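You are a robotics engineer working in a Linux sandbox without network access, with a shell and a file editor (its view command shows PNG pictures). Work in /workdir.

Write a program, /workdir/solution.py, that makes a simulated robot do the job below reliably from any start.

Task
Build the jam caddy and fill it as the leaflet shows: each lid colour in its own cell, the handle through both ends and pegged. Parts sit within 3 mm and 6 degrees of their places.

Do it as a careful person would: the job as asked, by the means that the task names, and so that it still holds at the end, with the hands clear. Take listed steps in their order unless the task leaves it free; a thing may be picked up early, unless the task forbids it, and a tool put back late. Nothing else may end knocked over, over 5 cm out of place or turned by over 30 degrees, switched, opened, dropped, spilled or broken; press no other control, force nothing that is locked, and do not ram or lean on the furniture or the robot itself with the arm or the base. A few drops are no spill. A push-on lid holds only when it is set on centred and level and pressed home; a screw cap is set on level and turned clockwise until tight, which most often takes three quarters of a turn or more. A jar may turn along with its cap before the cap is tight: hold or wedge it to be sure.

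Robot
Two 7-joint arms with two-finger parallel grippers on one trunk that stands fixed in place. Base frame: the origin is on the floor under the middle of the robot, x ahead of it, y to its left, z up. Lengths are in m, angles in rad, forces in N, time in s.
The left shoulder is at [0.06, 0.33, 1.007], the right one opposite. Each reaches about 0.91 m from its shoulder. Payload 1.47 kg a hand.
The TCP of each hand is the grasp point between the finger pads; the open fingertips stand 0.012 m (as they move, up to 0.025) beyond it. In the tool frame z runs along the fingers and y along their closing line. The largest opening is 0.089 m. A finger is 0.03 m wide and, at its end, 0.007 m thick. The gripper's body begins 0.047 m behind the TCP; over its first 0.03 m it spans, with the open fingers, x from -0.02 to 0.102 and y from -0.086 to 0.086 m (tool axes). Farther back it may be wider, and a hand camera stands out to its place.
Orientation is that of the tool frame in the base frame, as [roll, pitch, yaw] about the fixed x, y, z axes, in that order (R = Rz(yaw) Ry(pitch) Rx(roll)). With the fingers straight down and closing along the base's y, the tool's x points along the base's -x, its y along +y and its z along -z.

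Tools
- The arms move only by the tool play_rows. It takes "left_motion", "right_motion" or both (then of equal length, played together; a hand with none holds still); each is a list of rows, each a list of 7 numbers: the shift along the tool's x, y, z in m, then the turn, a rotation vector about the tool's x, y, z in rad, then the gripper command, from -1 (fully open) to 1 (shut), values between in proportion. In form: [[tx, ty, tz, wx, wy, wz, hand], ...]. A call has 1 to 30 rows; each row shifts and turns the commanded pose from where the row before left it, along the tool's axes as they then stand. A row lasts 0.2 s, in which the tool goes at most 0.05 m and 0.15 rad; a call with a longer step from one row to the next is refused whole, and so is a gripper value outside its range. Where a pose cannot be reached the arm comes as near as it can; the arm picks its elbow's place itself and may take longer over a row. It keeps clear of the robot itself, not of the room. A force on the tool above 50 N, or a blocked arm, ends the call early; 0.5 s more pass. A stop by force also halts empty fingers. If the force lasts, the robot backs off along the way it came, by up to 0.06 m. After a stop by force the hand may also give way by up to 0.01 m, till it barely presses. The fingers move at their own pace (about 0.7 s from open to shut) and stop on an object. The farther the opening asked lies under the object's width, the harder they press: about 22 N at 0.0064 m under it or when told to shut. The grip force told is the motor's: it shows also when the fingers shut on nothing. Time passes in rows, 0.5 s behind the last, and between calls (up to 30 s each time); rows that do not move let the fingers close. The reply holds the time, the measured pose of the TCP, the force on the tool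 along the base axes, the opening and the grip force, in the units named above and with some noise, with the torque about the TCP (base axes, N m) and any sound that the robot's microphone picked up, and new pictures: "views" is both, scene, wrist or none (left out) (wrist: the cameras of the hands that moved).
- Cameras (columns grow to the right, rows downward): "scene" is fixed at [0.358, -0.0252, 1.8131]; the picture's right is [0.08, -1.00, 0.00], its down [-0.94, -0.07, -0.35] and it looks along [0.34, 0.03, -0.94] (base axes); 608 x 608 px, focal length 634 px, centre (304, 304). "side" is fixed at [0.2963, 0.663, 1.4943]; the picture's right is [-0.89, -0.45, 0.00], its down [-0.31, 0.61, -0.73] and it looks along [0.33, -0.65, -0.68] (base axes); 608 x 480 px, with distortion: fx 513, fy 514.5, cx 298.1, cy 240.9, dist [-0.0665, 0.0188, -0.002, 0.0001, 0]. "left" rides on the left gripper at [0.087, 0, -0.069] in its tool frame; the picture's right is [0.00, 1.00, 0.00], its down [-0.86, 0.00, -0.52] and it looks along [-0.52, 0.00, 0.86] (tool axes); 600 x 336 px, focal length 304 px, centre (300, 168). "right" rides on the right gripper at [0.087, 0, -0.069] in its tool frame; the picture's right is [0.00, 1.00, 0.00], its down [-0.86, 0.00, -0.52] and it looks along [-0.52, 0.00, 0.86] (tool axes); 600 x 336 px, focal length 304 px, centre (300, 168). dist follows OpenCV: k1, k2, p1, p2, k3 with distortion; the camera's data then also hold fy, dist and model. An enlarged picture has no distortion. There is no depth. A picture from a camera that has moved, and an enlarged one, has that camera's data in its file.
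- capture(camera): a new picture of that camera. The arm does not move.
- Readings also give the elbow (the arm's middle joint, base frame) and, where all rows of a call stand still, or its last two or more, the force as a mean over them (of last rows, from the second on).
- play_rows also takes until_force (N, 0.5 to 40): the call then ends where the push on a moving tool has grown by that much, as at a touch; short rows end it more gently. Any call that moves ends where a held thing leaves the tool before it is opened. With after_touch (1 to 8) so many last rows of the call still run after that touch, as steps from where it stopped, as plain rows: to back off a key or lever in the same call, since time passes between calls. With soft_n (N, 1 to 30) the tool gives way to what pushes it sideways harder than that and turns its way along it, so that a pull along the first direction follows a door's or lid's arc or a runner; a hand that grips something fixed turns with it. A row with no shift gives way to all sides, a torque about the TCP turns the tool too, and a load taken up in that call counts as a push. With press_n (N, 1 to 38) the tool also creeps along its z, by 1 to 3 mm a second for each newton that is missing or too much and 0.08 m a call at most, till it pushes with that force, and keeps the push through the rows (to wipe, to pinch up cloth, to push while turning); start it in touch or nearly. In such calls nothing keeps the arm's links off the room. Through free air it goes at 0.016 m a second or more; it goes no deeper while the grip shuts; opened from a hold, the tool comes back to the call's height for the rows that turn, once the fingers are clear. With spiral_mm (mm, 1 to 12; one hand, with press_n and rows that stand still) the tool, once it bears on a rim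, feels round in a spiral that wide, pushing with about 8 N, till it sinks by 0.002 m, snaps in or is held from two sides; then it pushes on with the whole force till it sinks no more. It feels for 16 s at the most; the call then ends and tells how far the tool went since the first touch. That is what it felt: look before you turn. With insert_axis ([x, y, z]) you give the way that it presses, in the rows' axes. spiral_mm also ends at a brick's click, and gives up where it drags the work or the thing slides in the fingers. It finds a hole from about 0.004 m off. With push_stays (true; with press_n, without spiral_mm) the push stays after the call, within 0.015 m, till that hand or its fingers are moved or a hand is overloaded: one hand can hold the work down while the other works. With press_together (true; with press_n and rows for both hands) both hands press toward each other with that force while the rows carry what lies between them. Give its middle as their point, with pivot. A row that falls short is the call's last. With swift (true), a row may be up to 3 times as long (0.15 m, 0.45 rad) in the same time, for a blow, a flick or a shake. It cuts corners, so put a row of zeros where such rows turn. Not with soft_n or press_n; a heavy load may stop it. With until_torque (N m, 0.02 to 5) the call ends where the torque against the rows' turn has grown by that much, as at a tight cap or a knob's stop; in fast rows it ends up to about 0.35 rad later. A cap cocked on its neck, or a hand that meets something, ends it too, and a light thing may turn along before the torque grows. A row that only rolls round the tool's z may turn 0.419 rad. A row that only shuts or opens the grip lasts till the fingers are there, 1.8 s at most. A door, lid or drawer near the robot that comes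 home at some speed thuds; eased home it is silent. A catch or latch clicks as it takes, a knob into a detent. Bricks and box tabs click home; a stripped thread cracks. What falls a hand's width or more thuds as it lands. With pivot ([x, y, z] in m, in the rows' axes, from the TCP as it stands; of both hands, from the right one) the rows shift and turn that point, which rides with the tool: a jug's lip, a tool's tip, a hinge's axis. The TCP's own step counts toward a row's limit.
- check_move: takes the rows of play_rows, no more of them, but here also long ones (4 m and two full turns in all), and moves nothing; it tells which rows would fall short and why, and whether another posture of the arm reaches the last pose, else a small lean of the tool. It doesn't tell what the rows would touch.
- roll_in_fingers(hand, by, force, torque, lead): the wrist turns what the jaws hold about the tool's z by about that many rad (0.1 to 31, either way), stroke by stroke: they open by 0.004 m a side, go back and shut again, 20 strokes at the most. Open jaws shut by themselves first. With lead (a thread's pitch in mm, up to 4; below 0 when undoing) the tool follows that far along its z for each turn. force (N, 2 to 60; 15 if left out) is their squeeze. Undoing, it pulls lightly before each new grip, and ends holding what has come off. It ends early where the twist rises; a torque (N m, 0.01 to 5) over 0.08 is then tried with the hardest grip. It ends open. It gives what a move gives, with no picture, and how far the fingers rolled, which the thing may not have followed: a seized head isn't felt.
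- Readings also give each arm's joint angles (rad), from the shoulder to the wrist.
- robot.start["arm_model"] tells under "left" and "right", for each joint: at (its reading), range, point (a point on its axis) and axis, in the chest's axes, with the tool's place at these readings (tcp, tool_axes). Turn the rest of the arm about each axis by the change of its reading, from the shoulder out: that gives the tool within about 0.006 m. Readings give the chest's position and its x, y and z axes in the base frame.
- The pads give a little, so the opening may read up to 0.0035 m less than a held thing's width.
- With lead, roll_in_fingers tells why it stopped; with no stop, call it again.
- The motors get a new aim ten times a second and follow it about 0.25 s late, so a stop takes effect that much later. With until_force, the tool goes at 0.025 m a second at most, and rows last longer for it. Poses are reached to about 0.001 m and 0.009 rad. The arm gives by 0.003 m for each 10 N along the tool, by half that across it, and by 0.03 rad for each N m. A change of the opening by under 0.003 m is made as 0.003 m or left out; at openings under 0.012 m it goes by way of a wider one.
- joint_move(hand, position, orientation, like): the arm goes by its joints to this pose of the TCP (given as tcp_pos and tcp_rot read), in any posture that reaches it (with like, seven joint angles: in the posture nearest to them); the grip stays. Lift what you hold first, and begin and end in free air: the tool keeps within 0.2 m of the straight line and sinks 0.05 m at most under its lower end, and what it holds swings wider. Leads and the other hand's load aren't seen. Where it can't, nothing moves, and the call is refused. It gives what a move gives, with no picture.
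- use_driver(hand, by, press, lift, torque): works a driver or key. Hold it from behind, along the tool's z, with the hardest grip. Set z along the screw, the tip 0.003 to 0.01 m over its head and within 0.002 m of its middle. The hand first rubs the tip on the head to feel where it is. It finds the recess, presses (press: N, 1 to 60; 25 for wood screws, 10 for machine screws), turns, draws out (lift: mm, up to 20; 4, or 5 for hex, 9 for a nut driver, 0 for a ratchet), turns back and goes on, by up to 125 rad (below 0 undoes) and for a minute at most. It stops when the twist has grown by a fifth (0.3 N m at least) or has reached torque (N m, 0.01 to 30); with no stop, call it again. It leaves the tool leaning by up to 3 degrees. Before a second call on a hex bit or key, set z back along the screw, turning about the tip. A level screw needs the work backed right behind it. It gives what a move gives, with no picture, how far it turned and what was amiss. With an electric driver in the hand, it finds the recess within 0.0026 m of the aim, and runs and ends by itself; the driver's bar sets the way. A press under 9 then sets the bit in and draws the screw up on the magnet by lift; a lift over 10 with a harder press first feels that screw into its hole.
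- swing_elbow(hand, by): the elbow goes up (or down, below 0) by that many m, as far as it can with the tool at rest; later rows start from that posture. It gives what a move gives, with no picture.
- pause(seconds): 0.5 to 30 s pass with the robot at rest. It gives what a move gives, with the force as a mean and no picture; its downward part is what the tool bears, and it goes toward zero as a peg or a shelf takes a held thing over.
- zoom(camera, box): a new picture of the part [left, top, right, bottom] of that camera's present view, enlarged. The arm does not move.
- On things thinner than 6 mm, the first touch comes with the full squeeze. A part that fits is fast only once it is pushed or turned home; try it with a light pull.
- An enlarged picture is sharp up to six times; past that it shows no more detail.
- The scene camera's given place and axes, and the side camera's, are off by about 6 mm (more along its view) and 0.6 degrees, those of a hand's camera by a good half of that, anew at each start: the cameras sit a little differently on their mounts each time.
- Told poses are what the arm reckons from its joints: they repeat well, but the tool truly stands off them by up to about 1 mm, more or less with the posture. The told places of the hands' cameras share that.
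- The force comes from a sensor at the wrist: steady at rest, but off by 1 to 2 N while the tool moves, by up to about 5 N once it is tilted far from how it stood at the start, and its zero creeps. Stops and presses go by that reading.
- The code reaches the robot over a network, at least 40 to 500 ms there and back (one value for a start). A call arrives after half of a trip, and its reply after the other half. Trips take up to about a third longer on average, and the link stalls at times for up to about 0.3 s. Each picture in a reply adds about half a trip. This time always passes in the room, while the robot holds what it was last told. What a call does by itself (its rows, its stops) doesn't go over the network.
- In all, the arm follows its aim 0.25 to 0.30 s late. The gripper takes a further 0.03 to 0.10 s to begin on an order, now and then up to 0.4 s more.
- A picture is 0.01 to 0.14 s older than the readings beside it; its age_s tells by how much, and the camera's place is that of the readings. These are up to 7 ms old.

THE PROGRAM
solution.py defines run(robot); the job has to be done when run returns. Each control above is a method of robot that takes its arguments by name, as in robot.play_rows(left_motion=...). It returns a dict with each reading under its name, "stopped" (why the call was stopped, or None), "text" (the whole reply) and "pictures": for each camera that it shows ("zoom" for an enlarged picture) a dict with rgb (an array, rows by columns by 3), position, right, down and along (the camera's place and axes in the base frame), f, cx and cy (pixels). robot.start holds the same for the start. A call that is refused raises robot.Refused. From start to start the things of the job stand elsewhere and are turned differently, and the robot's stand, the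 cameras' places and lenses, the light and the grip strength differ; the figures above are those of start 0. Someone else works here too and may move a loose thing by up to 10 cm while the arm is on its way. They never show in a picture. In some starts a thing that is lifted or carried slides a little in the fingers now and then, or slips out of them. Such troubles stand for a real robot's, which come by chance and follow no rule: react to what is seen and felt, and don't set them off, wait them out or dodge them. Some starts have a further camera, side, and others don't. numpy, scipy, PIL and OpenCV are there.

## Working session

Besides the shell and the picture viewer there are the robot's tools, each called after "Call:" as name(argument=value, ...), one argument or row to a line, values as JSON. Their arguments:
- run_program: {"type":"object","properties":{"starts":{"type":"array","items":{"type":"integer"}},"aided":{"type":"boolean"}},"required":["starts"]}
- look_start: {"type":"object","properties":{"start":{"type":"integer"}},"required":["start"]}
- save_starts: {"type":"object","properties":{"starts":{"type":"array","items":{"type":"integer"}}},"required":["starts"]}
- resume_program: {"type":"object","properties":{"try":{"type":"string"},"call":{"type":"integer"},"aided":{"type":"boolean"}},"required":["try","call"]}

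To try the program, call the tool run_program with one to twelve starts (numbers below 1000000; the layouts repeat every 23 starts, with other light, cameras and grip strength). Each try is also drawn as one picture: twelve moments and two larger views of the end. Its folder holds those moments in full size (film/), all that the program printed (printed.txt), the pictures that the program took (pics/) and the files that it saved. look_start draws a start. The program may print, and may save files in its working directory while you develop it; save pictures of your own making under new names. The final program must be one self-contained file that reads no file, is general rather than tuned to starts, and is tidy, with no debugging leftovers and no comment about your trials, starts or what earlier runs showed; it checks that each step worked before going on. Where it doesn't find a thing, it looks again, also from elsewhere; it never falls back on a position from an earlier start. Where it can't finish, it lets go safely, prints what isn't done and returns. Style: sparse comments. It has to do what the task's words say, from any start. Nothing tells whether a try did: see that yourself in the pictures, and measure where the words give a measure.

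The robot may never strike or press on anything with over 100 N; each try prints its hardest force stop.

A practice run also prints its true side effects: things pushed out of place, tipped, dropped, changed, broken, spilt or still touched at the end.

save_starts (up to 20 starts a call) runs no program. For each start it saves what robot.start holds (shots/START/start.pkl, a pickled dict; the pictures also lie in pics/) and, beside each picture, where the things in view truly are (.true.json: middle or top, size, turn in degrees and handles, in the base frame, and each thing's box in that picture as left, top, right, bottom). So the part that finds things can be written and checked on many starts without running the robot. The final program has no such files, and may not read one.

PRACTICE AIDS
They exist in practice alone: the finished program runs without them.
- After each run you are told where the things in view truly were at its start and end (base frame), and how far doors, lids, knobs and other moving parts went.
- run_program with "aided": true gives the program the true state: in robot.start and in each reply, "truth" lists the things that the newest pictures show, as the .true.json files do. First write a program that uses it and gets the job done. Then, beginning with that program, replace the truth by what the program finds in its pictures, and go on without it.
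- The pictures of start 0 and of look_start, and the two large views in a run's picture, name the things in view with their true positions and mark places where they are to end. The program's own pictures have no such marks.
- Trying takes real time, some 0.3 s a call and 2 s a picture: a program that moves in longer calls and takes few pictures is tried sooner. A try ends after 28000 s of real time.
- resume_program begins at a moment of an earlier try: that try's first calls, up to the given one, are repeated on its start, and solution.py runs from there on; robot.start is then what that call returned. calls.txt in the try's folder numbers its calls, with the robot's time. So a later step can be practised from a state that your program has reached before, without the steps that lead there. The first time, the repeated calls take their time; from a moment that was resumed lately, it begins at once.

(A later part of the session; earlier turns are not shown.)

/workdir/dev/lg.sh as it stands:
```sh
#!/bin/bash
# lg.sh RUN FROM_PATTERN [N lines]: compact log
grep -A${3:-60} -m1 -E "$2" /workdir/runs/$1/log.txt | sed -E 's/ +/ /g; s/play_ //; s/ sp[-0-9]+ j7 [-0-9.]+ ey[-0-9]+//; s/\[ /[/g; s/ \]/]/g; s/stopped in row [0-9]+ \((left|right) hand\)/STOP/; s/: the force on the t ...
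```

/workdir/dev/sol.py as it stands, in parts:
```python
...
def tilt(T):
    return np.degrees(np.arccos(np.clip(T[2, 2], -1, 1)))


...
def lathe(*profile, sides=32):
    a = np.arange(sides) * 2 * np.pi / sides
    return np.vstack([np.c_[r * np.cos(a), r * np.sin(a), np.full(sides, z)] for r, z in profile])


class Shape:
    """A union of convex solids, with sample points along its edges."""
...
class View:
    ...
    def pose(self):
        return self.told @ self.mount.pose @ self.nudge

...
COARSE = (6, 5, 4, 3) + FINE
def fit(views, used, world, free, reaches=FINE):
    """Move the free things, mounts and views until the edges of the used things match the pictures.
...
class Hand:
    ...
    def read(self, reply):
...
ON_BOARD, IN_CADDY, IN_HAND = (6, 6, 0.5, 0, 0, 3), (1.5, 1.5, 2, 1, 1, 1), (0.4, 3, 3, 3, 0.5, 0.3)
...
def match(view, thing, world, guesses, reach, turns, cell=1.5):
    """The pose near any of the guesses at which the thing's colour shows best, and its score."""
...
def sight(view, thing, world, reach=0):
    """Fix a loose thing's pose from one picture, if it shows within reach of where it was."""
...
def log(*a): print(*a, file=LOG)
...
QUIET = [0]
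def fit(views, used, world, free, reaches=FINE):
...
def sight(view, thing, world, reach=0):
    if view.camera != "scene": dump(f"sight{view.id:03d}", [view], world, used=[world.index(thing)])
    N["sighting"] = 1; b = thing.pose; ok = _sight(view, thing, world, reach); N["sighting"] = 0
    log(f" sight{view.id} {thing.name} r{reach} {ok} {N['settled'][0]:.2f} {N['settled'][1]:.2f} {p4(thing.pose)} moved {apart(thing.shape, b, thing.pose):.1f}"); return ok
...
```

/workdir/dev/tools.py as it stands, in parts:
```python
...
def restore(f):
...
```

```bash
cd /workdir && dev/lg.sh 016_start0 "TROUBLE the green" 95 | cut -c1-170
```

```text
TROUBLE the green jar has slipped from the fingers
clear_hands [call 368, 1504s]
 #369 r (596.8,-303.7,882.6 h-90.10 t160.2) w42.8 F[-0.37 0.18 0.08] 
 #370 r (596.9,-303.6,914.0 h-90.12 t160.2) w42.8 F[-0.2 0. 0.5] 10 
 #371 r (399.6,-150.1,913.8 h-89.99 t179.8) w42.8 F[0.1 0.1 0.3] 
 #372 joint r (400.7,-150.3,850.3 h-89.99 t179.9) w42.8 F[-0.1 -0.3 0.2] 
 #373 r (399.8,-150.4,850.2 h-89.99 t180.0) w88.7 F[-0.17 -0.15 0.24] 
 #374 l (543.4,182.5,975.6 h-63.70 t157.8) w88.7 F[0.1 -0.33 -0.54] 
 #375 l (543.4,182.5,975.6 h-63.70 t157.8) w88.7 F[0.11 -0.35 -0.54] 10 
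 #376 l (408.8,148.2,918.3 h103.40 t178.8) w88.7 F[-0.1 -0.4 -0.3] 
 #377 l (400.2,146.1,914.8 h90.10 t179.9) w88.7 F[0. -0.6 -0.3] 
 #378 swing l (400.3,146.2,914.8 h90.22 t180.0) w88.7 F[0. -0.3 -0.7] 
 #379 joint l (400.2,149.8,850.1 h90.10 t179.9) w88.7 F[0.1 -0.4 -0.6] 
 #380 l (400.3,149.8,849.9 h90.10 t179.9) w88.7 F[0.2 -0.38 -0.5] 
check_frame [call 380, 1545s]
draw_frame_near [call 381, 1547s]
set_in green jar [call 381, 1547s]
locate green jar [call 381, 1547s]
 #382 r (583.8,-266.6,914.0 h-89.86 t137.9) w88.7 F[-0.2 0. 0.1] 
 #384 r (602.0,-264.6,914.1 h-100.07 t179.9) w88.7 F[-0.2 -0.2 -0.1] 
 #386 r (577.1,-296.3,913.3 h-179.97 t159.8) w88.7 F[-0.1 0.3 0.1] 
 #388 r (599.1,-305.7,913.9 h104.98 t169.9) w88.7 F[-0.2 0.1 0.4] 
 #390 r (399.5,-150.0,913.7 h-89.87 t179.9) w88.7 F[0. 0.1 0.] 
 #391 joint r (400.2,-149.8,849.7 h-89.99 t179.9) w88.7 F[-0.2 0.1 0.4] 
 carve137 green jar at [597.05 -296.39 756.] -> 582 [647.7 -358.81 768.54]
 settle green jar 0.76 0.57 d[-17.02 21.43 -54.4 28.45 -104.05 -102.16]
 found green jar (614.5,-318.2,753.6 h114.08 t88.3)
choose green jar [call 392, 1597s]
 -> right 46.0 (624.6,-333.9,766.7 h127.66 t172.7) held [-19. -0. 12.65 -69.28 69.28 -69.28]
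 #393 l (530.1,181.3,969.5 h-84.12 t159.7) w88.7 F[0.1 0. -0.9] 
 #394 l (543.4,184.4,974.4 h-64.20 t157.7) w88.7 F[-0.1 -0.3 -0.9] 
 #395 r (616.4,-340.1,839.9 h127.58 t172.9) w88.7 F[-0.1 -0.1 0.4] 
 sight138 green jar r30 True 0.66 0.79 (614.6,-317.1,753.8 h111.45 t88.0) moved 1.3
 #397 r (617.2,-340.1,841.1 h127.72 t172.7) w61.6 F[-0.17 -0.1 0.4] 
 #398 r (622.2,-336.3,802.3 h127.60 t172.7) w61.6 F[0.2 0.1 0.4] 
 sight139 green jar r0 True 0.85 0.87 (614.3,-317.0,753.3 h111.00 t88.0) moved 0.9
 #400 r (624.3,-333.0,766.8 h127.72 t172.7) w61.6 F[-0.2 0.2 0.3] 6 
 #401 r (624.0,-333.0,766.6 h127.72 t172.7) w45.5 F[-0.16 0.31 0.29] 
 #402 r (624.2,-333.4,791.7 h127.70 t172.8) w45.5 F[-0.2 0.1 -1.] 12 
 #403 r (624.9,-333.5,841.6 h127.71 t172.8) w45.5 F[-0.6 0. -1.1] 
hand_over right green jar [call 403, 1665s]
 #404 l (409.2,151.8,918.1 h103.00 t178.8) w88.7 F[0.1 -0.1 -0.4] 
 #405 l (399.5,150.0,913.4 h89.82 t179.8) w88.7 F[0.1 -0.1 -0.6] 
 #406 joint l (400.0,149.7,850.0 h89.82 t179.8) w88.7 F[0. -0.2 -0.5] 
 #407 r (634.8,-32.6,939.9 h-89.96 t134.9) w45.2 F[0. 0. -0.9] 
 #408 l (400.0,149.8,850.2 h89.87 t179.8) w60.8 F[0.18 -0.25 -0.53] 
 #409 l (627.1,80.4,1027.1 h-106.62 t136.7) w60.8 F[0.2 -0.6 -1.] 
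 #410 l (634.9,78.6,1030.5 h-100.73 t135.0) w60.8 F[0.3 0. -0.8] 
 settle green jar 0.85 0.87 d[-0.19 -0.21 1.09 2.44 0.43 0.11]
 #414 l (634.6,49.0,996.0 h-99.62 t132.8) w60.8 F[0.4 -0.2 -0.7] 
 #415 l (634.3,16.3,965.3 h-99.70 t132.8) w60.8 F[0. -0.4 -0.4] 4 
 #416 l (634.3,16.5,965.4 h-99.59 t132.8) w46.1 F[-0.05 -0.24 -0.53] 
 #417 r (634.9,-32.6,939.6 h-90.02 t134.9) w57.6 F[-0.16 -0.09 -0.3] 
 #418 r (634.7,-96.0,1004.0 h-90.10 t134.9) w57.6 F[-0.1 0. 0.2] 
 #419 r (400.2,-151.6,913.5 h-90.22 t179.7) w57.6 F[-0.2 -0.1 0.2] 
 #420 joint r (400.4,-149.9,849.6 h-90.10 t179.9) w57.6 F[-0.5 0.2 0.2] 
 #421 r (400.4,-149.9,849.8 h-90.10 t179.9) w88.7 F[-0.34 0.07 0.45] 
 #422 l (635.9,227.2,946.2 h-99.70 t133.0) w46.1 F[0.2 -0.5 -1.] 
 #423 r (532.9,-130.0,963.2 h82.49 t162.8) w88.7 F[-0.2 0.1 0.4] 
 #424 r (547.0,-127.5,969.1 h62.10 t160.7) w88.7 F[-0.1 0.1 0.3] 
seat left green jar [call 424, 1854s]
 #425 l (647.1,152.5,949.2 h-160.08 t152.7) w46.1 F[-0.2 -0.6 -0.4] 
TROUBLE the left hand does not get where it is sent
clear_hands [call 425, 1872s]
 #426 l (628.0,158.3,955.4 h-160.65 t152.9) w46.1 F[-0.3 -0.2 -0.6] 10 
 #427 l (636.9,227.3,956.1 h-160.49 t152.8) w46.1 F[0.1 -0.4 -0.4] 
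 #428 r (547.1,-127.5,969.0 h62.21 t160.7) w88.7 F[-0.2 0.16 0.16] 
 #429 r (547.1,-127.5,969.1 h62.21 t160.7) w88.7 F[-0.2 0.14 0.13] 10 
 #430 r (409.1,-148.3,917.6 h-103.00 t178.8) w88.7 F[-0.3 0.1 0.2] 
 #431 r (399.3,-149.7,914.7 h-89.82 t179.9) w88.7 F[-0.3 -0.3 0.1] 
 #432 joint r (400.2,-149.5,850.5 h-89.82 t179.8) w88.7 F[0. 0.1 0.] 
 #433 r (400.5,-149.6,850.2 h-89.82 t179.9) w88.7 F[-0.14 0.04 0.01] 
check_frame [call 433, 1925s]
draw_frame_near [call 434, 1927s]
set_in green jar [call 434, 1927s]
 #435 r (532.5,-131.0,962.7 h81.92 t162.4) w88.7 F[-0.4 0.5 0.5] 
 #436 r (546.7,-129.4,968.2 h61.88 t160.6) w88.7 F[-0.7 0.3 0.2] 
seat left green jar [call 436, 1956s]
 #437 l (666.0,46.4,954.9 h119.38 t179.8) w46.1 F[0.1 -0.3 -0.6] 
 settle green jar 0.77 0.91 d[-0.07 0.61 2.36 2.39 -0.47 -0.02]
 fit37 frame 0.85/1451 d[-0.5 0.31 -0.31 0. 0. 0.05] green jar 0.82/249 d[0.03 0.22 -0.35 -0.15 -0.17 -0.01] nudge 0.31 0.50 0.23
 #441 l (664.1,48.9,871.5 h119.09 t177.6) w46.1 F[-0.4 -0.3 -0.6] 
 #442 l (665.0,48.7,853.3 h119.10 t177.6) w46.1 F[-0.3 -0.4 -0.5] 5 
line_up left green jar [call 442, 1987s]
 fit38 frame 0.83/1191 d[-0.46 -0.22 -0.13 0. 0. 0.04] green jar 0.94/224 d[0.11 0.2 -0.15 0.02 -0.04 0.02] nudge 0.09 0.55 0.38
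 #446 l (665.0,48.9,852.9 h119.65 t177.8) w46.1 F[-0.1 -0.4 -0.5] 5 
 #447 l (666.1,48.7,852.7 h119.65 t177.8) w46.1 F[-0.1 0. -0.7] 5 
 lined [0.5 -0.17 -0.71 -0.06 0.23 0.18]
ease left [call 447, 2004s]
 #448 l (666.0,48.4,853.2 h119.59 t177.8) w46.1 F[0.02 -0.04 -0.52] 
 #449 l (666.0,48.6,844.2 h119.59 t177.8) w46.1 F[-0.02 -0.2 -0.5] 3 
 #450 l (666.1,48.4,842.5 h119.59 t177.8) w46.1 F[0.09 0. -0.39] 3 
 eased True
 #451 l (667.0,47.4,810.6 h119.71 t177.7) w46.1 F[-1.9 0. 4.4] 6 
release left frame [call 451, 2026s]
 #452 l (667.2,47.4,810.6 h119.60 t177.8) w54.0 F[-0.03 -0.15 -0.24] 
```

```bash
cd /workdir && grep -B8 -A3 "TROUBLE the peg" runs/016_start6/log.txt | cut -c1-150; grep -h "sight.* peg" runs/016_start*/log.txt | cut -c1-120; cat dev/show.py dev/tools.py
```

```text
 sight180 peg r0 True 0.88 0.98 (664.6,176.8,731.9 h0.00 t0.0) moved 0.4
  #515 play_ l (655.4,189.0,781.7 h119.79 t160.5) w30.0 F[ 0.1  0.6 -0.1] sp163 j7 -1.4 ey255 6  
  #516 play_ l (655.9,189.1,832.4 h119.83 t160.4) w30.0 F[0.3 0.1 0.1] sp162 j7 -1.4 ey261   
choose peg [call 516, 2225s]
   -> left 14.0 (657.3,189.4,784.6 h120.00 t160.0) held [  -4.38   -0.     54.49 -116.4   116.4   -20.53]
  #517 play_ l (657.9,189.8,860.4 h120.25 t159.6) w30.0 F[-0.5  0.9 -0.2] sp160 j7 -1.3 ey264   
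 sight181 peg r30 False 0.58 0.98 (664.6,176.8,731.9 h0.00 t0.0) moved 0.0
 sight181 peg r130 False 0.58 0.98 (664.6,176.8,731.9 h0.00 t0.0) moved 0.0
TROUBLE the peg is not to be seen
clear_hands  [call 518, 2232s]
  #519 play_ l (657.9,190.0,860.6 h120.37 t159.6) w38.0 F[-0.28  0.33 -0.42] sp160 j7 -1.3 ey264   
  #520 play_ l (658.1,189.9,914.4 h120.25 t159.6) w38.0 F[-0.3  0.1 -0.2] sp150 j7 -1.2 ey273 10  
 sight2 peg r15 True 0.86 0.96 (673.5,160.5,732.0 h-0.00 t0.0) moved 1.0
 sight2 peg r15 True 0.89 0.97 (603.5,161.5,732.0 h0.20 t0.0) moved 0.7
 sight173 peg r30 True 0.92 0.97 (602.9,161.7,731.9 h0.20 t0.0) moved 0.7
 sight174 peg r0 True 0.81 0.97 (602.6,161.7,731.8 h0.61 t0.0) moved 0.4
 sight184 peg r30 True 0.92 0.98 (672.8,160.7,731.9 h-0.00 t0.0) moved 0.8
 sight185 peg r0 True 0.93 0.98 (672.6,160.7,731.8 h0.06 t0.0) moved 0.2
 sight186 peg r30 True 0.88 0.98 (673.0,160.7,731.7 h0.06 t0.0) moved 0.4
 sight187 peg r0 True 0.93 0.98 (672.5,160.6,731.7 h0.10 t0.0) moved 0.5
 sight2 peg r15 True 0.87 0.97 (655.8,120.8,732.0 h-2.65 t0.0) moved 1.9
 sight2 peg r15 True 0.83 0.96 (585.8,124.1,732.0 h-3.71 t0.0) moved 2.2
 sight161 peg r30 True 0.92 0.97 (586.1,123.9,731.9 h-3.71 t0.0) moved 0.4
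 sight162 peg r0 True 0.97 0.97 (585.7,123.9,731.8 h-2.99 t0.0) moved 0.5
 sight172 peg r30 True 0.92 0.97 (655.6,120.3,731.9 h-2.65 t0.0) moved 0.6
 sight173 peg r0 True 0.95 0.98 (655.4,120.5,731.8 h-2.31 t0.0) moved 0.3
 sight2 peg r15 True 0.81 0.95 (665.6,176.3,732.0 h0.00 t0.0) moved 1.9
 sight2 peg r15 True 0.93 0.92 (595.4,175.6,732.0 h0.00 t0.0) moved 3.7
 sight160 peg r30 True 0.73 0.98 (594.3,175.7,731.9 h0.00 t0.0) moved 1.1
 sight161 peg r0 True 0.95 0.98 (594.8,176.1,731.8 h-0.01 t0.0) moved 0.7
 sight162 peg r30 True 0.85 0.97 (594.4,175.5,731.7 h-0.01 t0.0) moved 0.8
 sight163 peg r0 True 0.91 0.98 (594.4,176.6,731.6 h0.01 t0.0) moved 1.1
 sight179 peg r30 True 0.69 0.98 (664.4,176.4,731.9 h0.00 t0.0) moved 1.2
 sight180 peg r0 True 0.88 0.98 (664.6,176.8,731.9 h0.00 t0.0) moved 0.4
 sight181 peg r30 False 0.58 0.98 (664.6,176.8,731.9 h0.00 t0.0) moved 0.0
 sight181 peg r130 False 0.58 0.98 (664.6,176.8,731.9 h0.00 t0.0) moved 0.0
 sight188 peg r30 True 0.50 0.96 (665.4,174.5,731.8 h-10.61 t2.8) moved 0.2
 sight189 peg r0 True 0.58 0.96 (665.2,174.6,731.7 h-10.61 t2.9) moved 0.3
 sight2 peg r15 True 0.87 0.98 (667.8,124.9,732.0 h-1.31 t0.0) moved 1.2
 sight2 peg r15 True 0.87 0.98 (597.7,127.6,732.0 h-2.61 t0.0) moved 1.0
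 sight164 peg r30 True 0.88 0.98 (597.4,127.2,731.9 h-2.61 t0.0) moved 0.6
 sight165 peg r0 True 0.78 0.98 (597.5,127.0,731.8 h-2.92 t0.0) moved 0.3
 sight175 peg r30 True 0.88 0.99 (667.2,124.4,731.9 h-1.31 t0.0) moved 0.8
 sight176 peg r0 True 0.81 0.98 (667.2,124.7,731.8 h-1.31 t0.0) moved 0.3
from tools import *
import glob
run=sys.argv[1]; ims=[]; z=float(sys.argv[2])
for n in sys.argv[3:]:
    f=f'/workdir/runs/{run}/'+(f'fit{int(n):03d}.pkl' if n.isdigit() else f'sight{int(n[1:]):03d}.pkl')
    V,U,W,free,re=restore(f)
    if re: print(n,[(t.name,round(a,2),b) for t,(a,b) in fit(V,U,W,free,re).items()])
    for v in V:
        im=cv2.resize(v.rgb,None,fx=z,fy=z,interpolation=cv2.INTER_CUBIC)
        for t in U:
            k,X,uv,nn,sc,w=v.edges(t,W)
            if len(k)==0: continue
            off,c=v.nearest_edge(uv,nn,np.maximum(.7*sc,1.5))
            for a,o,cc,s in zip((uv+.5)*z-.5,off,c,sc):
                cv2.circle(im,(int(a[0]*16),int(a[1]*16)),10,(0,255,0) if abs(o/s)<max(.4,.6/s) and cc>.05 else (255,0,255),-1,cv2.LINE_AA,4)
        cv2.putText(im,n+v.camera[0],(3,15),0,.55,(255,255,0),2); ims.append(im)
mosaic(ims,2 if z>1.2 else 3 if z>.8 else 4)
import sys,pickle; sys.path.insert(0,'/workdir/dev')
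from sol import *
np.set_printoptions(precision=2,suppress=True,linewidth=170)
def hands_of(st):
    out={}
    for h in ('left','right'):
        T=shift(*np.array(st[h+'_tcp_pos'])*1000); T[:3,:3]=Rotation.from_euler('xyz',st[h+'_tcp_rot']).as_matrix()
        out[h]=(T,st[h+'_width']*1000)
    return out
def load(f,mounts):
    p=pickle.load(open(f,'rb')); return View(p['cam'],p,mounts[p['cam']],hands_of(p['state']))
def overlay(v,used,world,hand=False):
    im=v.rgb.copy()
    if hand:
        for s,T in v.hand_shapes():
            for o in v.outlines(s,T): cv2.polylines(im,[o.astype(np.int32)],True,(0,255,255),1)
    for t in used:
        k,X,uv,n,sc,w=v.edges(t,world)
        if len(k)==0: continue
        off,c=v.nearest_edge(uv,n,np.maximum(.7*sc,1.5))
        for a,o,cc,s in zip(uv,off,c,sc):
            cv2.circle(im,(int(a[0]*16),int(a[1]*16)),10,(0,255,0) if abs(o/s)<max(.4,.6/s) and cc>.05 else (255,0,255),-1,cv2.LINE_AA,4)
    return im
def mosaic(ims,cols,out='/tmp/v.png'):
    h=max(i.shape[0] for i in ims); w=max(i.shape[1] for i in ims)
    ims=[cv2.copyMakeBorder(i,0,h-i.shape[0],0,w-i.shape[1],0) for i in ims]
    while len(ims)%cols: ims.append(ims[0]*0)
    cv2.imwrite(out,np.vstack([np.hstack(ims[i:i+cols]) for i in range(0,len(ims),cols)])[...,::-1])
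def restore(f):
    d=pickle.load(open(f,'rb')); mounts={}; views=[]
    for s in d['views']:
        m=mounts.setdefault(s['camera'],Mount()); m.pose=s['mount']; T=s['told']
        p=dict(rgb=cv2.imdecode(s['rgb'],1),position=T[:3,3]/1000,right=T[:3,0],down=T[:3,1],along=T[:3,2],f=s['f'],cx=s['centre'][0]+.5,cy=s['centre'][1]+.5)
        v=View(s['camera'],p,m,s['hands'],s['cream']); v.nudge=s['nudge']; views.append(v)
    W=[Thing(k,p,c,HOLDERS[h[0]] if h else None,par) for k,p,c,par,h in d['world']]
    for t in W:
        if isinstance(t.parent,int): t.parent=W[t.parent]
    used=[W[i] for i in d.get('used',[])]
    free={(W[k] if a=='thing' else views[k] if a=='view' else mounts[k]):s for (a,k),s in d.get('free',[])}
    return views,used,W,free,d.get('reaches')
class FakeRobot:
    def __init__(s,n): s.start=pickle.load(open(f'/workdir/shots/{n}/start.pkl','rb'))
def job_from(f,start=0):
    V,U,W,free,re=restore(f); job=Job(FakeRobot(start)); job.world=W
    job.frame=[t for t in W if t.kind=='frame'][0]; job.board=W[0]
    for h,(T,o) in V[0].hands.items(): H=job.rig.hands[h]; H.pose=H.aim=T; H.opening=o
    return job,V,U,W
```

```bash
cd /workdir && grep -A14 "^#425 " runs/016_start0/texts.txt | cut -c1-400; grep -A10 "^#422 " runs/016_start0/texts.txt | grep -i "left_joint"; grep -h -i -E "short|could not|cannot|limit" runs/016_start*/texts.txt | sed -E 's/^#[0-9]+ \[[^]]*\]//; s/[0-9]+/N/g' | cut -c1-250 | sort | uniq -c | sort -rn | head
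```

```text
#425 ['left hand out of reach, approached as far as the arm can', "left joints allow a turn about the tool's z of"] clock: 670.3
left_tcp_pos: [0.6471, 0.1525, 0.9492]
left_tcp_rot: [3.019, 0.461, 0.293]
left_ft_force: [-0.2, -0.6, -0.4]
left_wrist_torque: [0.07, -0.04, -0.04]
left_width: 0.0461
left_grip_force: 21.8
left_joint angles: [0.173, 1.105, -0.082, 0.396, 0.403, 1.995, 0.545]
left_elbow: [0.3418, 0.2849, 1.0917]
left hand out of reach, approached as far as the arm can: row 13 (row 13: the arm is stretched; short by 0.008 m and 0.105 rad)
right_tcp_pos: [0.547, -0.1276, 0.969]
right_tcp_rot: [-3.013, 0.313, -2.016]
right_ft_force: [-0.1, 0.2, 0.3]
right_wrist_torque: [-0.02, 0.0, 0.01]
right_width: 0.0887
left_joint angles: [0.091, 0.463, -0.246, 1.648, 0.958, 1.34, 0.799]
      1 left hand out of reach, approached as far as the arm can: row N (row N: the arm is stretched; short by N.N m and N.N rad)
```

```bash
cd /workdir/dev && python show.py 016_start6 1.0 s179 s181 s188 s180 && python ez.py 016_start0 016_start5 016_start6 016_start7 | cut -c1-260 | head -30
```

```text
_start0 left slat  (0,0,-5)0.1 (0,0,-7)0.1 T> (1,0,-41)
_start0 left slat  (0,0,-6)0.5 (0,0,-8)0.1 T> (0,0,-42)
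_start0 left long divider  (0,0,-5)-0.1 (0,0,-7)0.1 T> (0,-1,-41)S
_start0 left short divider  (0,0,-16)1.2 (1,0,-15)0.3 (2,0,-17)0.1 (2,0,-19)0.1 T> (1,0,-29)S
_start0 left short divider  (0,-1,-13)1.0 (1,0,-13)1.0 (-1,-1,-14)0.1 (-1,-1,-15)0.2 (-1,-1,-17)0.1 T> (-1,-1,-29)S
_start0 right purple jar  (0,0,-9)0.3 (0,0,-11)0.2 T> (0,0,-41)S
_start0 right orange jar  (0,0,-9)0.3 (0,1,-11)0.2 T> (1,1,-42)S
_start0 right red jar  (0,0,-11)-0.1 (0,0,-13)0.1 T> (1,1,-42)S
_start0 right yellow jar  (0,0,-10)-0.1 (0,0,-12)-0.0 T> (0,1,-42)S
_start0 right blue jar  (1,0,-9)0.0 (0,1,-12)-0.1 T> (1,0,-43)S
_start0 left green jar  (0,0,-9)0.0 (0,0,-11)0.1 T> (1,-1,-43)
_start0 thread handle  (-1,9,-0)0.0 (0,11,-0)0.0 T> (2,176,-0)
_start0 thread handle  (1,8,0)-0.2 (0,10,0)-0.2 T> (0,22,0)
_start0 left peg  (0,0,-7)0.0 (0,0,-9)0.1 T> (-1,0,-16)
_start0 left peg  (0,0,-9)0.2 (0,0,-11)0.1 T> (0,0,-17)
_start5 left slat  (0,0,-5)1.1 (1,0,-5)2.0 (0,0,-6)-0.0 (0,0,-8)-0.1 (0,0,-10)0.1 T> (0,1,-41)S
_start5 left slat  (0,0,-4)2.4 (0,0,-4)2.9 (-1,1,-4)2.7 (0,1,-5)2.5 (0,0,-5)0.8 (1,1,-5)0.1 (1,1,-7)-0.1 (1,1,-9)0.1 T> (1,1,-42)S
_start5 left long divider  (0,0,-6)0.0 (0,0,-8)0.1 T> (1,0,-42)
_start5 left short divider  (1,0,-12)-0.1 (1,0,-14)-0.0 T> (1,0,-25)S
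_start5 left short divider  (0,0,-13)S (1,0,-13)S (-1,0,-13)S (1,1,-13)3.6S (0,-2,-12)S (2,0,-13)S (0,-2,-12)S (1,0,-13)3.1S (2,-1,-12)S (3,1,-13)S (0,0,-13)S (-1,3,-12)2.6S (-1,-1,-13)1.5 F> (-2,-1,9)
_start5 left short divider  (0,0,-14)S (1,0,-13)S (0,0,-18)0.1 (0,0,-20)0.0 (0,0,-22)0.2 T> (0,0,-29)S
_start5 right purple jar  (0,0,-9)-0.1 (0,0,-11)-0.1 T> (0,0,-42)S
_start5 right orange jar  (1,0,-11)0.0 (1,0,-14)0.2 T> (1,1,-43)S
_start5 right red jar  (0,0,-11)0.0 (0,0,-13)0.0 T> (0,1,-43)S
_start5 right yellow jar  (0,0,-11)0.0 (0,0,-13)0.2 T> (0,0,-43)S
_start5 right blue jar  (-1,0,-12)-0.2 (0,0,-14)-0.2 T> (0,1,-42)S
_start5 right green jar  (0,0,-10)0.1 (0,0,-12)0.0 T> (0,1,-43)S
_start5 thread handle  (0,8,0)-0.2 (0,11,0)0.0 T> (0,178,-0)
_start5 thread handle  (0,8,0)-0.4 (0,10,0)-0.2 T> (0,20,0)
_start5 left peg  (0,0,-7)-0.0 (0,0,-10)0.0 T> (0,0,-18)
```

View /tmp/v.png

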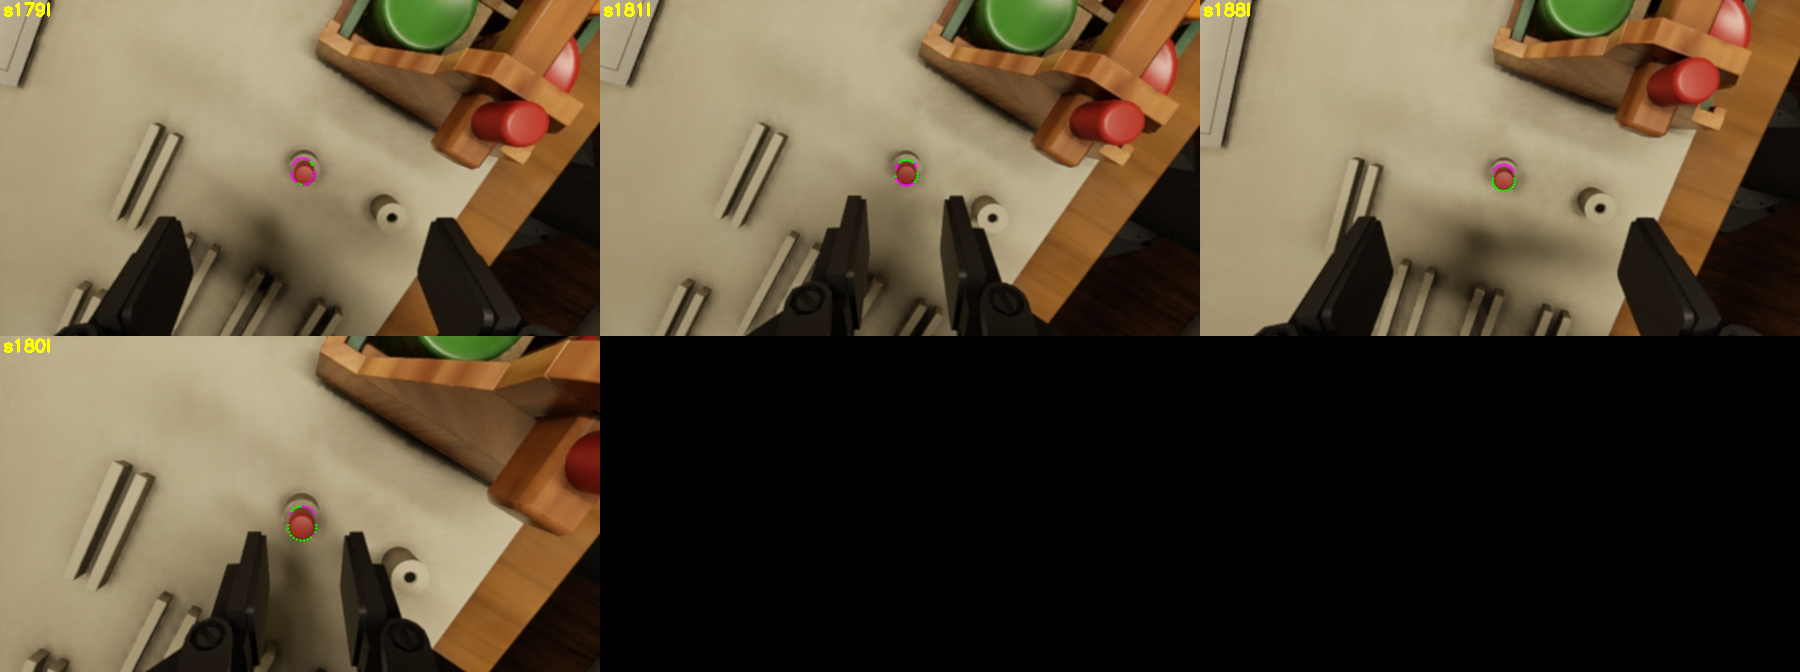

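```bash
cd /workdir && n=$(grep -n "^seat left short" runs/016_start5/log.txt | sed -n 2p | cut -d: -f1); sed -n "$n,+62p" runs/016_start5/log.txt | sed -E 's/ +/ /g; s/play_ //; s/ sp[-0-9]+ j7 [-0-9.]+ ey[-0-9]+//; s/\[ /[/g; s/ \]/]/g; s/stopped in row [0-9]+ \((left|right) hand\)/STOP/; s/: the force on the tool changed.*//' | cut -c1-220; cd dev;  python ez.py 016_start6 016_start7 | grep -E "slat|short" | cut -c1-260
```

```text
seat left short divider [call 190, 927s]
 #191 l (578.4,-3.3,927.4 h-179.83 t165.3) w5.9 F[0.3 -0.3 -0.5] 
 fit19 frame 0.88/2060 d[0.08 -0.17 -0.18 0. 0. -0.02] short divider 0.93/345 d[0.02 -0.02 -0.34 -0.09 -0.14 0.03] long divider 0.97/319 d[0.08 0.11 0.05 0. 0.06 0.03] nudge 0.22 0.96 0.19
 #195 l (578.8,-3.1,838.8 h179.75 t165.0) w5.9 F[0.1 -0.2 -0.2] 
 #196 l (578.6,-2.9,819.7 h179.75 t165.1) w5.9 F[0.2 -0.2 -0.2] 5 
line_up left short divider [call 196, 962s]
 fit20 frame 0.93/1471 d[0.24 -0.12 -0.1 -0. 0. 0.03] short divider 0.93/349 d[0.05 -0.36 -0.5 -0.04 -0.06 -0.08] long divider 0.95/341 d[0. -0.08 0.03 -0. -0.01 -0.13] nudge 0.12 0.39 0.46
 lined [-0.38 -0.32 0.75 -0.05 -0.19 -0.19]
ease left [call 199, 969s]
 #200 l (578.6,-2.9,820.0 h179.75 t165.1) w5.9 F[0.24 -0.25 -0.2] 
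 #201 l (578.7,-2.6,812.4 h179.75 t165.1) w5.9 F[0.05 -0.16 -0.36] 3 
 #202 l (578.6,-3.0,810.6 h179.75 t165.1) w5.9 F[0.04 -0.28 -0.4] 3 
 eased True
ease left [call 202, 988s]
 #203 l (578.7,-3.0,810.6 h179.75 t165.1) w5.9 F[0.04 -0.31 -0.35] 
 #204 l (578.9,-3.2,797.9 h179.75 t165.1) w5.9 F[0. 0.3 0.] 3 STOP
 #205 l (579.5,-3.0,797.8 h179.75 t165.1) w5.9 F[-0.3 -0.1 -0.4] 3 STOP
 #206 l (578.1,-2.9,797.2 h179.75 t165.1) w5.9 F[0. -0.2 -0.3] 3 STOP
 #207 l (579.5,-2.4,797.9 h179.75 t165.1) w5.9 F[-1.46 0.68 3.2] 3 STOP
 #208 l (579.1,-5.0,798.5 h179.75 t165.1) w5.9 F[0. 0.2 0.] 3 STOP
 #209 l (580.2,-2.6,797.8 h179.75 t165.1) w5.9 F[0.1 -0.1 -0.5] 3 STOP
 #210 l (578.9,-5.1,798.3 h179.75 t165.1) w5.9 F[0. 0.2 0.3] 3 STOP
 #211 l (579.7,-3.0,797.1 h179.75 t165.1) w5.9 F[-0.65 0.83 2.71] 3 STOP
 #212 l (581.0,-4.3,798.3 h179.75 t165.1) w5.9 F[-0.1 0.3 -0.1] 3 STOP
 #213 l (581.8,-2.4,797.7 h179.75 t165.1) w5.9 F[-0.2 0. -0.2] 3 STOP
 #214 l (578.5,-2.6,797.4 h179.75 t165.1) w5.9 F[0.4 0.1 0.2] 3 STOP
 #215 l (577.9,-0.2,798.1 h179.73 t164.5) w5.9 F[1.69 0.24 2.23] 3 STOP
 #216 l (577.5,-4.4,798.0 h179.75 t164.4) w5.9 F[1.89 -0.12 1.15] 3 
 eased False
 #217 l (576.4,-4.0,819.7 h179.73 t164.6) w5.9 F[0.1 -0.1 -0.5] 
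line_up left short divider [call 217, 1103s]
 settle frame 0.92 0.62 d[-1.93 0.72 0.17 -0. 0. 0.12]
 settle short divider 0.94 0.58 d[-0.07 0.37 1.54 -0.37 -0.19 0.07]
 fit21 frame 0.92/1475 d[0.1 -0.18 -0.13 0. 0. 0.] short divider 0.94/350 d[0.01 -0.22 -0.56 -0.06 -0.06 -0.02] long divider 0.94/320 d[-0.61 -0.19 0.04 0. -0.35 0.05] nudge 0.17 0.41 0.56
 #221 l (574.1,-1.7,820.0 h-179.79 t164.8) w5.9 F[0.2 -0.1 -0.4] 5 
 #222 l (576.1,-2.0,817.5 h-179.75 t165.1) w5.9 F[0.2 -0.1 -0.5] 5 
 lined [0.23 -0.43 -0.54 -0.13 -0.16 0.18]
ease left [call 222, 1119s]
 #223 l (576.0,-2.0,817.5 h-179.75 t165.1) w5.9 F[0.12 -0.08 -0.44] 
 #224 l (576.3,-2.0,813.0 h-179.75 t165.1) w5.9 F[0.23 -0.14 -0.48] 3 
 #225 l (576.2,-2.2,810.7 h-179.75 t165.1) w5.9 F[0.23 -0.19 -0.46] 3 
 eased True
ease left [call 225, 1131s]
 #226 l (576.2,-2.2,810.7 h-179.75 t165.1) w5.9 F[0.23 -0.16 -0.41] 
 #227 l (576.6,-2.5,797.1 h-179.75 t165.1) w5.9 F[0.1 -0.1 -0.2] 3 STOP
 #228 l (577.5,-2.0,797.3 h-179.75 t165.1) w5.9 F[0.3 0. -0.4] 3 STOP
 #229 l (576.6,-2.6,792.9 h-179.75 t165.1) w5.9 F[0.27 -0.2 -0.26] 3 
 #230 l (576.5,-2.3,791.0 h-179.75 t165.1) w5.9 F[0.18 -0.21 -0.38] 3 
 #231 l (576.5,-2.3,789.0 h-179.75 t165.1) w5.9 F[0.21 -0.3 -0.2] 3 
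 eased True
 #232 l (576.5,-2.7,781.8 h-179.75 t165.1) w5.9 F[0. 0. -0.1] 6 STOP
release left long divider [call 232, 1168s]
 #233 l (576.5,-2.7,781.8 h-179.75 t165.1) w14.0 F[0.02 -0.2 -0.05] 
 #234 l (575.4,-1.9,831.9 h-179.75 t165.1) w14.0 F[0.3 -0.3 -0.6] 
 #235 l (575.7,-2.1,832.2 h-179.75 t165.1) w88.6 F[0.13 -0.16 -0.23] 
 settle short divider 0.99 0.69 d[-0.34 0.7 -1.35 0.41 0.81 0.35]
 fit22 frame 0.92/1578 d[-0.04 -0.04 -0.12 0. 0. -0.03] short divider 0.93/264 d[0.16 0.47 -0.25 -0.16 -0.08 -0.07] long divider 0.95/333 d[0.57 -0.13 0.01 -0. 0.24 0.13] nudge 0.19 0.61 0.69
 => short divider (-0.1,26.7,7.9 h90.46 t0.4) misfit 1.3
set_in purple jar [call 238, 1185s]
choose purple jar [call 238, 1185s]
 -> right 45.0 (653.1,-246.2,799.2 h101.44 t170.0) held [-7.93 -0. 67.79 -122.05 122.05 -10.68]
 #239 l (523.9,89.9,967.1 h-61.99 t160.1) w88.6 F[0.1 0.1 -0.5] 
 #240 r (653.2,-246.2,875.5 h101.23 t169.9) w88.9 F[0. -0.4 -0.1] 
_start6 left slat  (0,0,-8)-0.5 (0,0,-10)-0.0 T> (1,-1,-42)
_start6 left slat  (0,0,-5)-0.1 (0,0,-7)-0.4 T> (0,0,-41)S
_start6 left short divider  (0,0,-15)-0.2 (0,0,-17)-0.0 T> (0,0,-28)S
_start6 left short divider  (0,0,-15)-0.6 (0,0,-17)-0.1 T> (0,0,-28)S
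_start7 left slat  (0,0,-4)0.2 (0,0,-5)2.7S (1,0,-4)2.2S (0,0,-6)0.1 (0,0,-8)-0.0 (0,0,-10)0.1 T> (0,0,-41)
_start7 left slat  (0,0,-7)0.0 (0,0,-9)0.0 T> (1,0,-42)S
_start7 left short divider  (0,1,-16)0.4 (0,1,-17)0.1 T> (0,1,-29)S
_start7 left short divider  (0,0,-13)0.1 (0,0,-13)S (1,0,-13)S (-1,0,-15)0.3 (-1,0,-17)0.0 (-1,0,-19)0.0 T> (0,0,-29)
```

```bash
cd /workdir && grep -h "=>" runs/016_start[57]/log.txt | cut -c6-90; grep -h -A1 "^seat right" runs/016_start5/log.txt | head -0; grep -h -B1 "^release right frame" runs/016_start5/log.txt | cut -c1-130 | grep play; dev/lg.sh 016_start5 "^release left handle" 14 | cut -c1-200
```

```text
  slat (59.3,0.3,7.8 h0.07 t0.5) misfit 0.7
  slat (-58.7,0.4,7.8 h0.25 t0.9) misfit 1.8
  long divider (0.4,0.1,7.4 h0.10 t0.5) misfit 1.2
  short divider (0.4,-28.1,7.7 h89.88 t0.5) misfit 0.6
  short divider (-0.1,26.7,7.9 h90.46 t0.4) misfit 1.3
  purple jar (-31.6,-55.1,9.5 h0.00 t0.9) misfit 2.1
  orange jar (-30.2,-0.0,9.9 h0.00 t0.4) misfit 2.1
  red jar (-31.3,55.0,9.1 h0.00 t0.7) misfit 2.0
  yellow jar (30.4,-55.0,9.3 h0.01 t1.3) misfit 2.0
  blue jar (30.8,-0.8,9.1 h-0.00 t1.2) misfit 1.8
  green jar (31.1,55.6,10.6 h0.00 t0.6) misfit 2.9
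  handle (-0.3,0.1,100.2 h-0.14 t0.1) misfit 0.7
  peg (0.0,101.8,93.6 h-0.12 t0.5) misfit 0.7
  peg (0.4,-104.0,94.0 h0.04 t0.2) misfit 1.0
  slat (59.3,0.2,8.4 h-0.37 t0.7) misfit 1.4
  slat (-59.2,-0.8,8.7 h0.14 t1.0) misfit 2.4
  long divider (-0.2,-0.4,8.0 h-0.06 t0.3) misfit 0.5
  short divider (0.6,-28.7,7.8 h89.99 t0.3) misfit 0.6
  short divider (-0.3,26.8,7.9 h90.12 t0.4) misfit 0.7
  purple jar (-31.2,-54.4,9.6 h-0.00 t0.6) misfit 2.3
  orange jar (-31.3,-0.0,9.9 h-0.00 t0.4) misfit 2.1
  red jar (-31.0,55.4,9.5 h-0.00 t0.3) misfit 1.8
  yellow jar (31.1,-54.8,9.3 h0.00 t1.8) misfit 2.4
  blue jar (31.5,-0.5,9.6 h-0.00 t0.4) misfit 2.0
  green jar (30.6,55.6,10.2 h0.00 t0.3) misfit 2.3
  handle (0.3,-0.1,100.0 h0.10 t0.4) misfit 1.0
  peg (-0.7,103.0,93.7 h0.11 t0.2) misfit 0.7
  peg (1.2,-101.3,94.0 h0.31 t0.9) misfit 0.7
  #263 play_ r (582.2,-80.4,807.6 h105.04 t169.6) w45.5 F[-0.4 -0.5  0.6] sp135 j7 1.9 ey-227 6 stopped in row 4 (right hand): the
  #292 play_ r (581.6,-34.8,807.4 h-119.85 t169.0) w45.8 F[ 0.2 -0.1  0.1] sp164 j7 -0.6 ey-258 6 stopped in row 4 (right hand): t
  #321 play_ r (582.0,20.0,808.5 h-104.94 t169.4) w45.1 F[-0.3 -0.6  0.4] sp129 j7 -0.8 ey-242 6 stopped in row 4 (right hand): th
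  #352 play_ r (644.4,-86.9,811.1 h-120.01 t179.9) w45.5 F[ 0.3 -0.4  0.6] sp90 j7 -0.6 ey-258 6 stopped in row 4 (right hand): th
  #381 play_ r (648.1,-37.7,814.7 h-74.96 t158.9) w45.8 F[ 0.  -0.4  0.5] sp77 j7 -1.6 ey-277 6 stopped in row 4 (right hand): the
  #412 play_ r (647.7,18.0,813.6 h-74.86 t159.3) w45.5 F[ 0.2 -0.4  0.6] sp56 j7 -1.5 ey-253 6 stopped in row 4 (right hand): the 
  #451 play_ r (614.4,-147.1,859.5 h-89.99 t170.2) w16.1 F[ 0.4 -0.6  0.6] sp144 j7 -1.4 ey-291 8  
release left handle [call 495, 2522s]
 #496 l (613.9,80.5,885.6 h90.05 t160.3) w22.4 F[0.16 0.07 0.18] 
 #497 l (614.6,80.9,935.3 h90.05 t160.3) w22.4 F[0. 0.2 -0.3] 
 #498 l (614.8,80.9,936.0 h90.05 t160.3) w88.6 F[0.08 0.08 0.05] 
press_home left peg [call 498, 2532s]
 #499 l (614.8,80.9,936.0 h90.05 t160.3) w0.0 F[0.09 0.08 0.04] 
 #500 l (615.1,74.6,903.3 h90.10 t175.3) w0.0 F[0.1 0.2 0.3] 
 #501 l (614.5,75.0,888.5 h90.23 t175.1) w0.0 F[-0.9 0.8 4.7] 12 
 #502 l (614.7,75.2,935.6 h90.22 t175.2) w0.0 F[0.3 0.3 0.] 
 #503 l (614.6,75.0,935.3 h90.10 t175.2) w88.9 F[0.19 0.18 0.25] 
 fit48 frame 0.90/1534 d[0.03 0.11 -0.47 0. 0. 0.01] peg 0.89/112 d[-0.06 0.25 -0.09 0.09 0.05 -0.05] handle 0.95/520 d[0.09 -0.09 -0.02 0.04 0.02 0.01] nudge 0.50 0.67 0.23
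 => peg (0.0,101.8,93.6 h-0.12 t0.5) misfit 0.7
set_in peg [call 506, 2558s]
choose peg [call 506, 2558s]
 -> left 14.0 (649.2,133.7,786.7 h117.35 t160.0) held [-5.07 -0. 56.37 -116.4 116.4 -20.53]
```

```bash
cd /workdir/dev && cat > t30.py <<'E'
from tools import *
import sol,re,glob
sol.log=lambda *a:None; sol.QUIET[0]=1
files=[]
for run in ('016_start5','016_start7','016_start6'):
    L=open(f'/workdir/runs/{run}/log.txt').read().split('\n')
    for i,l in enumerate(L):
        if '=>' in l and 'jar' in l:
            files.append(f"/workdir/runs/{run}/fit{int(re.match(r' fit(\d+)',L[i-1])[1]):03d}.pkl")
data=[restore(f) for f in files[::2]]
for r,rt,zc in ((22.5,21,56.5),(23,21.5,56.5),(23,22,57),(22.5,21.8,57.3),(23,22.3,57.3),(22.7,21.7,57)):
    S=Shape([lathe((21,0),(23,2),(23,43),(21,45)),lathe((r,45),(r,zc),(rt,58))]); out=[]
    for V,U,W,free,re_ in data:
        keep={k:(k.nudge if isinstance(k,View) else k.pose) for k in free}
        for t in W:
            if t.kind=='jar': t.shape=S
        res=fit(V,U,W,free,re_); j=U[1]; out.append((j.pose[2,3],res[j][0],tilt(j.pose)))
        for k,p in keep.items(): setattr(k,'nudge' if isinstance(k,View) else 'pose',p)
    print(r,rt,zc,np.mean(out,0),np.std(out,0))
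E
timeout 500 python t30.py
```

```text
22.5 21 56.5 [9.39 0.78 0.82] [0.34 0.05 0.42]
23 21.5 56.5 [8.85 0.88 0.63] [0.32 0.06 0.34]
23 22 57 [8.39 0.87 0.47] [0.25 0.06 0.19]
22.5 21.8 57.3 [8.77 0.78 0.93] [0.31 0.04 0.29]
23 22.3 57.3 [8.17 0.87 0.48] [0.23 0.06 0.17]
22.7 21.7 57 [8.89 0.86 0.76] [0.29 0.05 0.32]
```

```bash
cd /workdir/dev && cat > t31.py <<'E'
from tools import *
import sol,re,glob
sol.log=lambda *a:None; sol.QUIET[0]=1
files=[];sf=[]
for run in ('016_start5','016_start7','016_start6','016_start0'):
    L=open(f'/workdir/runs/{run}/log.txt').read().split('\n')
    for i,l in enumerate(L):
        if '=>' in l and 'peg' in l:
            files.append(f"/workdir/runs/{run}/fit{int(re.match(r' fit(\d+)',L[i-1])[1]):03d}.pkl")
        m=re.match(r' sight(\d\d+) peg r30',l)
        if m: sf.append(f"/workdir/runs/{run}/sight{int(m[1]):03d}.pkl")
data=[restore(f) for f in files]; sd=[restore(f) for f in sf]
for r,rt,zc in ((7,5.5,38.5),(7,6.3,39.3),(6.8,6,39),(6.6,6,39.2),(6.5,5.5,39),(7.2,6,39)):
    S=Shape([lathe((2,0),(3,2),(3,22),sides=16),lathe((r,22),(r,zc),(rt,40),sides=24)],step=1.0); out=[]; o2=[]
    for V,U,W,free,re_ in data:
        keep={k:(k.nudge if isinstance(k,View) else k.pose) for k in free}
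        for t in W:
            if t.kind=='peg': t.shape=S
        res=fit(V,U,W,free,re_); j=U[1]; out.append((j.pose[2,3],res[j][0],tilt(j.pose)))
        for k,p in keep.items(): setattr(k,'nudge' if isinstance(k,View) else 'pose',p)
    for V,U,W,_,_ in sd:
        p=U[0].pose; U[0].shape=S; o2.append(fit(V,U,W,{U[0]:ON_BOARD},COARSE[2:])[U[0]][0]); U[0].pose=p
    print(r,rt,zc,np.mean(out,0),np.std(out,0),np.array(o2))
E
timeout 500 python t31.py
```

```text
7 5.5 38.5 [-6.15  0.9   0.36] [0.29 0.08 0.12] [1.   1.   0.96 0.96 0.71 0.92 0.75 0.62 0.5  1.   1.   0.96]
7 6.3 39.3 [-6.69  0.89  0.36] [0.27 0.08 0.17] [1.   1.   0.96 0.96 0.58 0.58 0.54 0.54 0.58 1.   1.   0.92]
6.8 6 39 [-6.36  0.87  0.34] [0.27 0.1  0.16] [1.   1.   1.   1.   1.   1.   1.   0.92 0.67 1.   1.   1.  ]
6.6 6 39.2 [-6.06  0.78  0.45] [0.45 0.1  0.25] [0.94 0.94 0.9  0.89 0.93 0.93 0.93 0.92 0.92 0.93 0.94 0.93]
6.5 5.5 39 [-5.69  0.8   0.41] [0.58 0.12 0.27] [1. 1. 1. 1. 1. 1. 1. 1. 1. 1. 1. 1.]
7.2 6 39 [-6.55  0.91  0.43] [0.35 0.05 0.19] [0.62 0.67 0.54 0.58 0.54 0.5  0.54 0.5  0.58 0.54 0.67 0.62]
```

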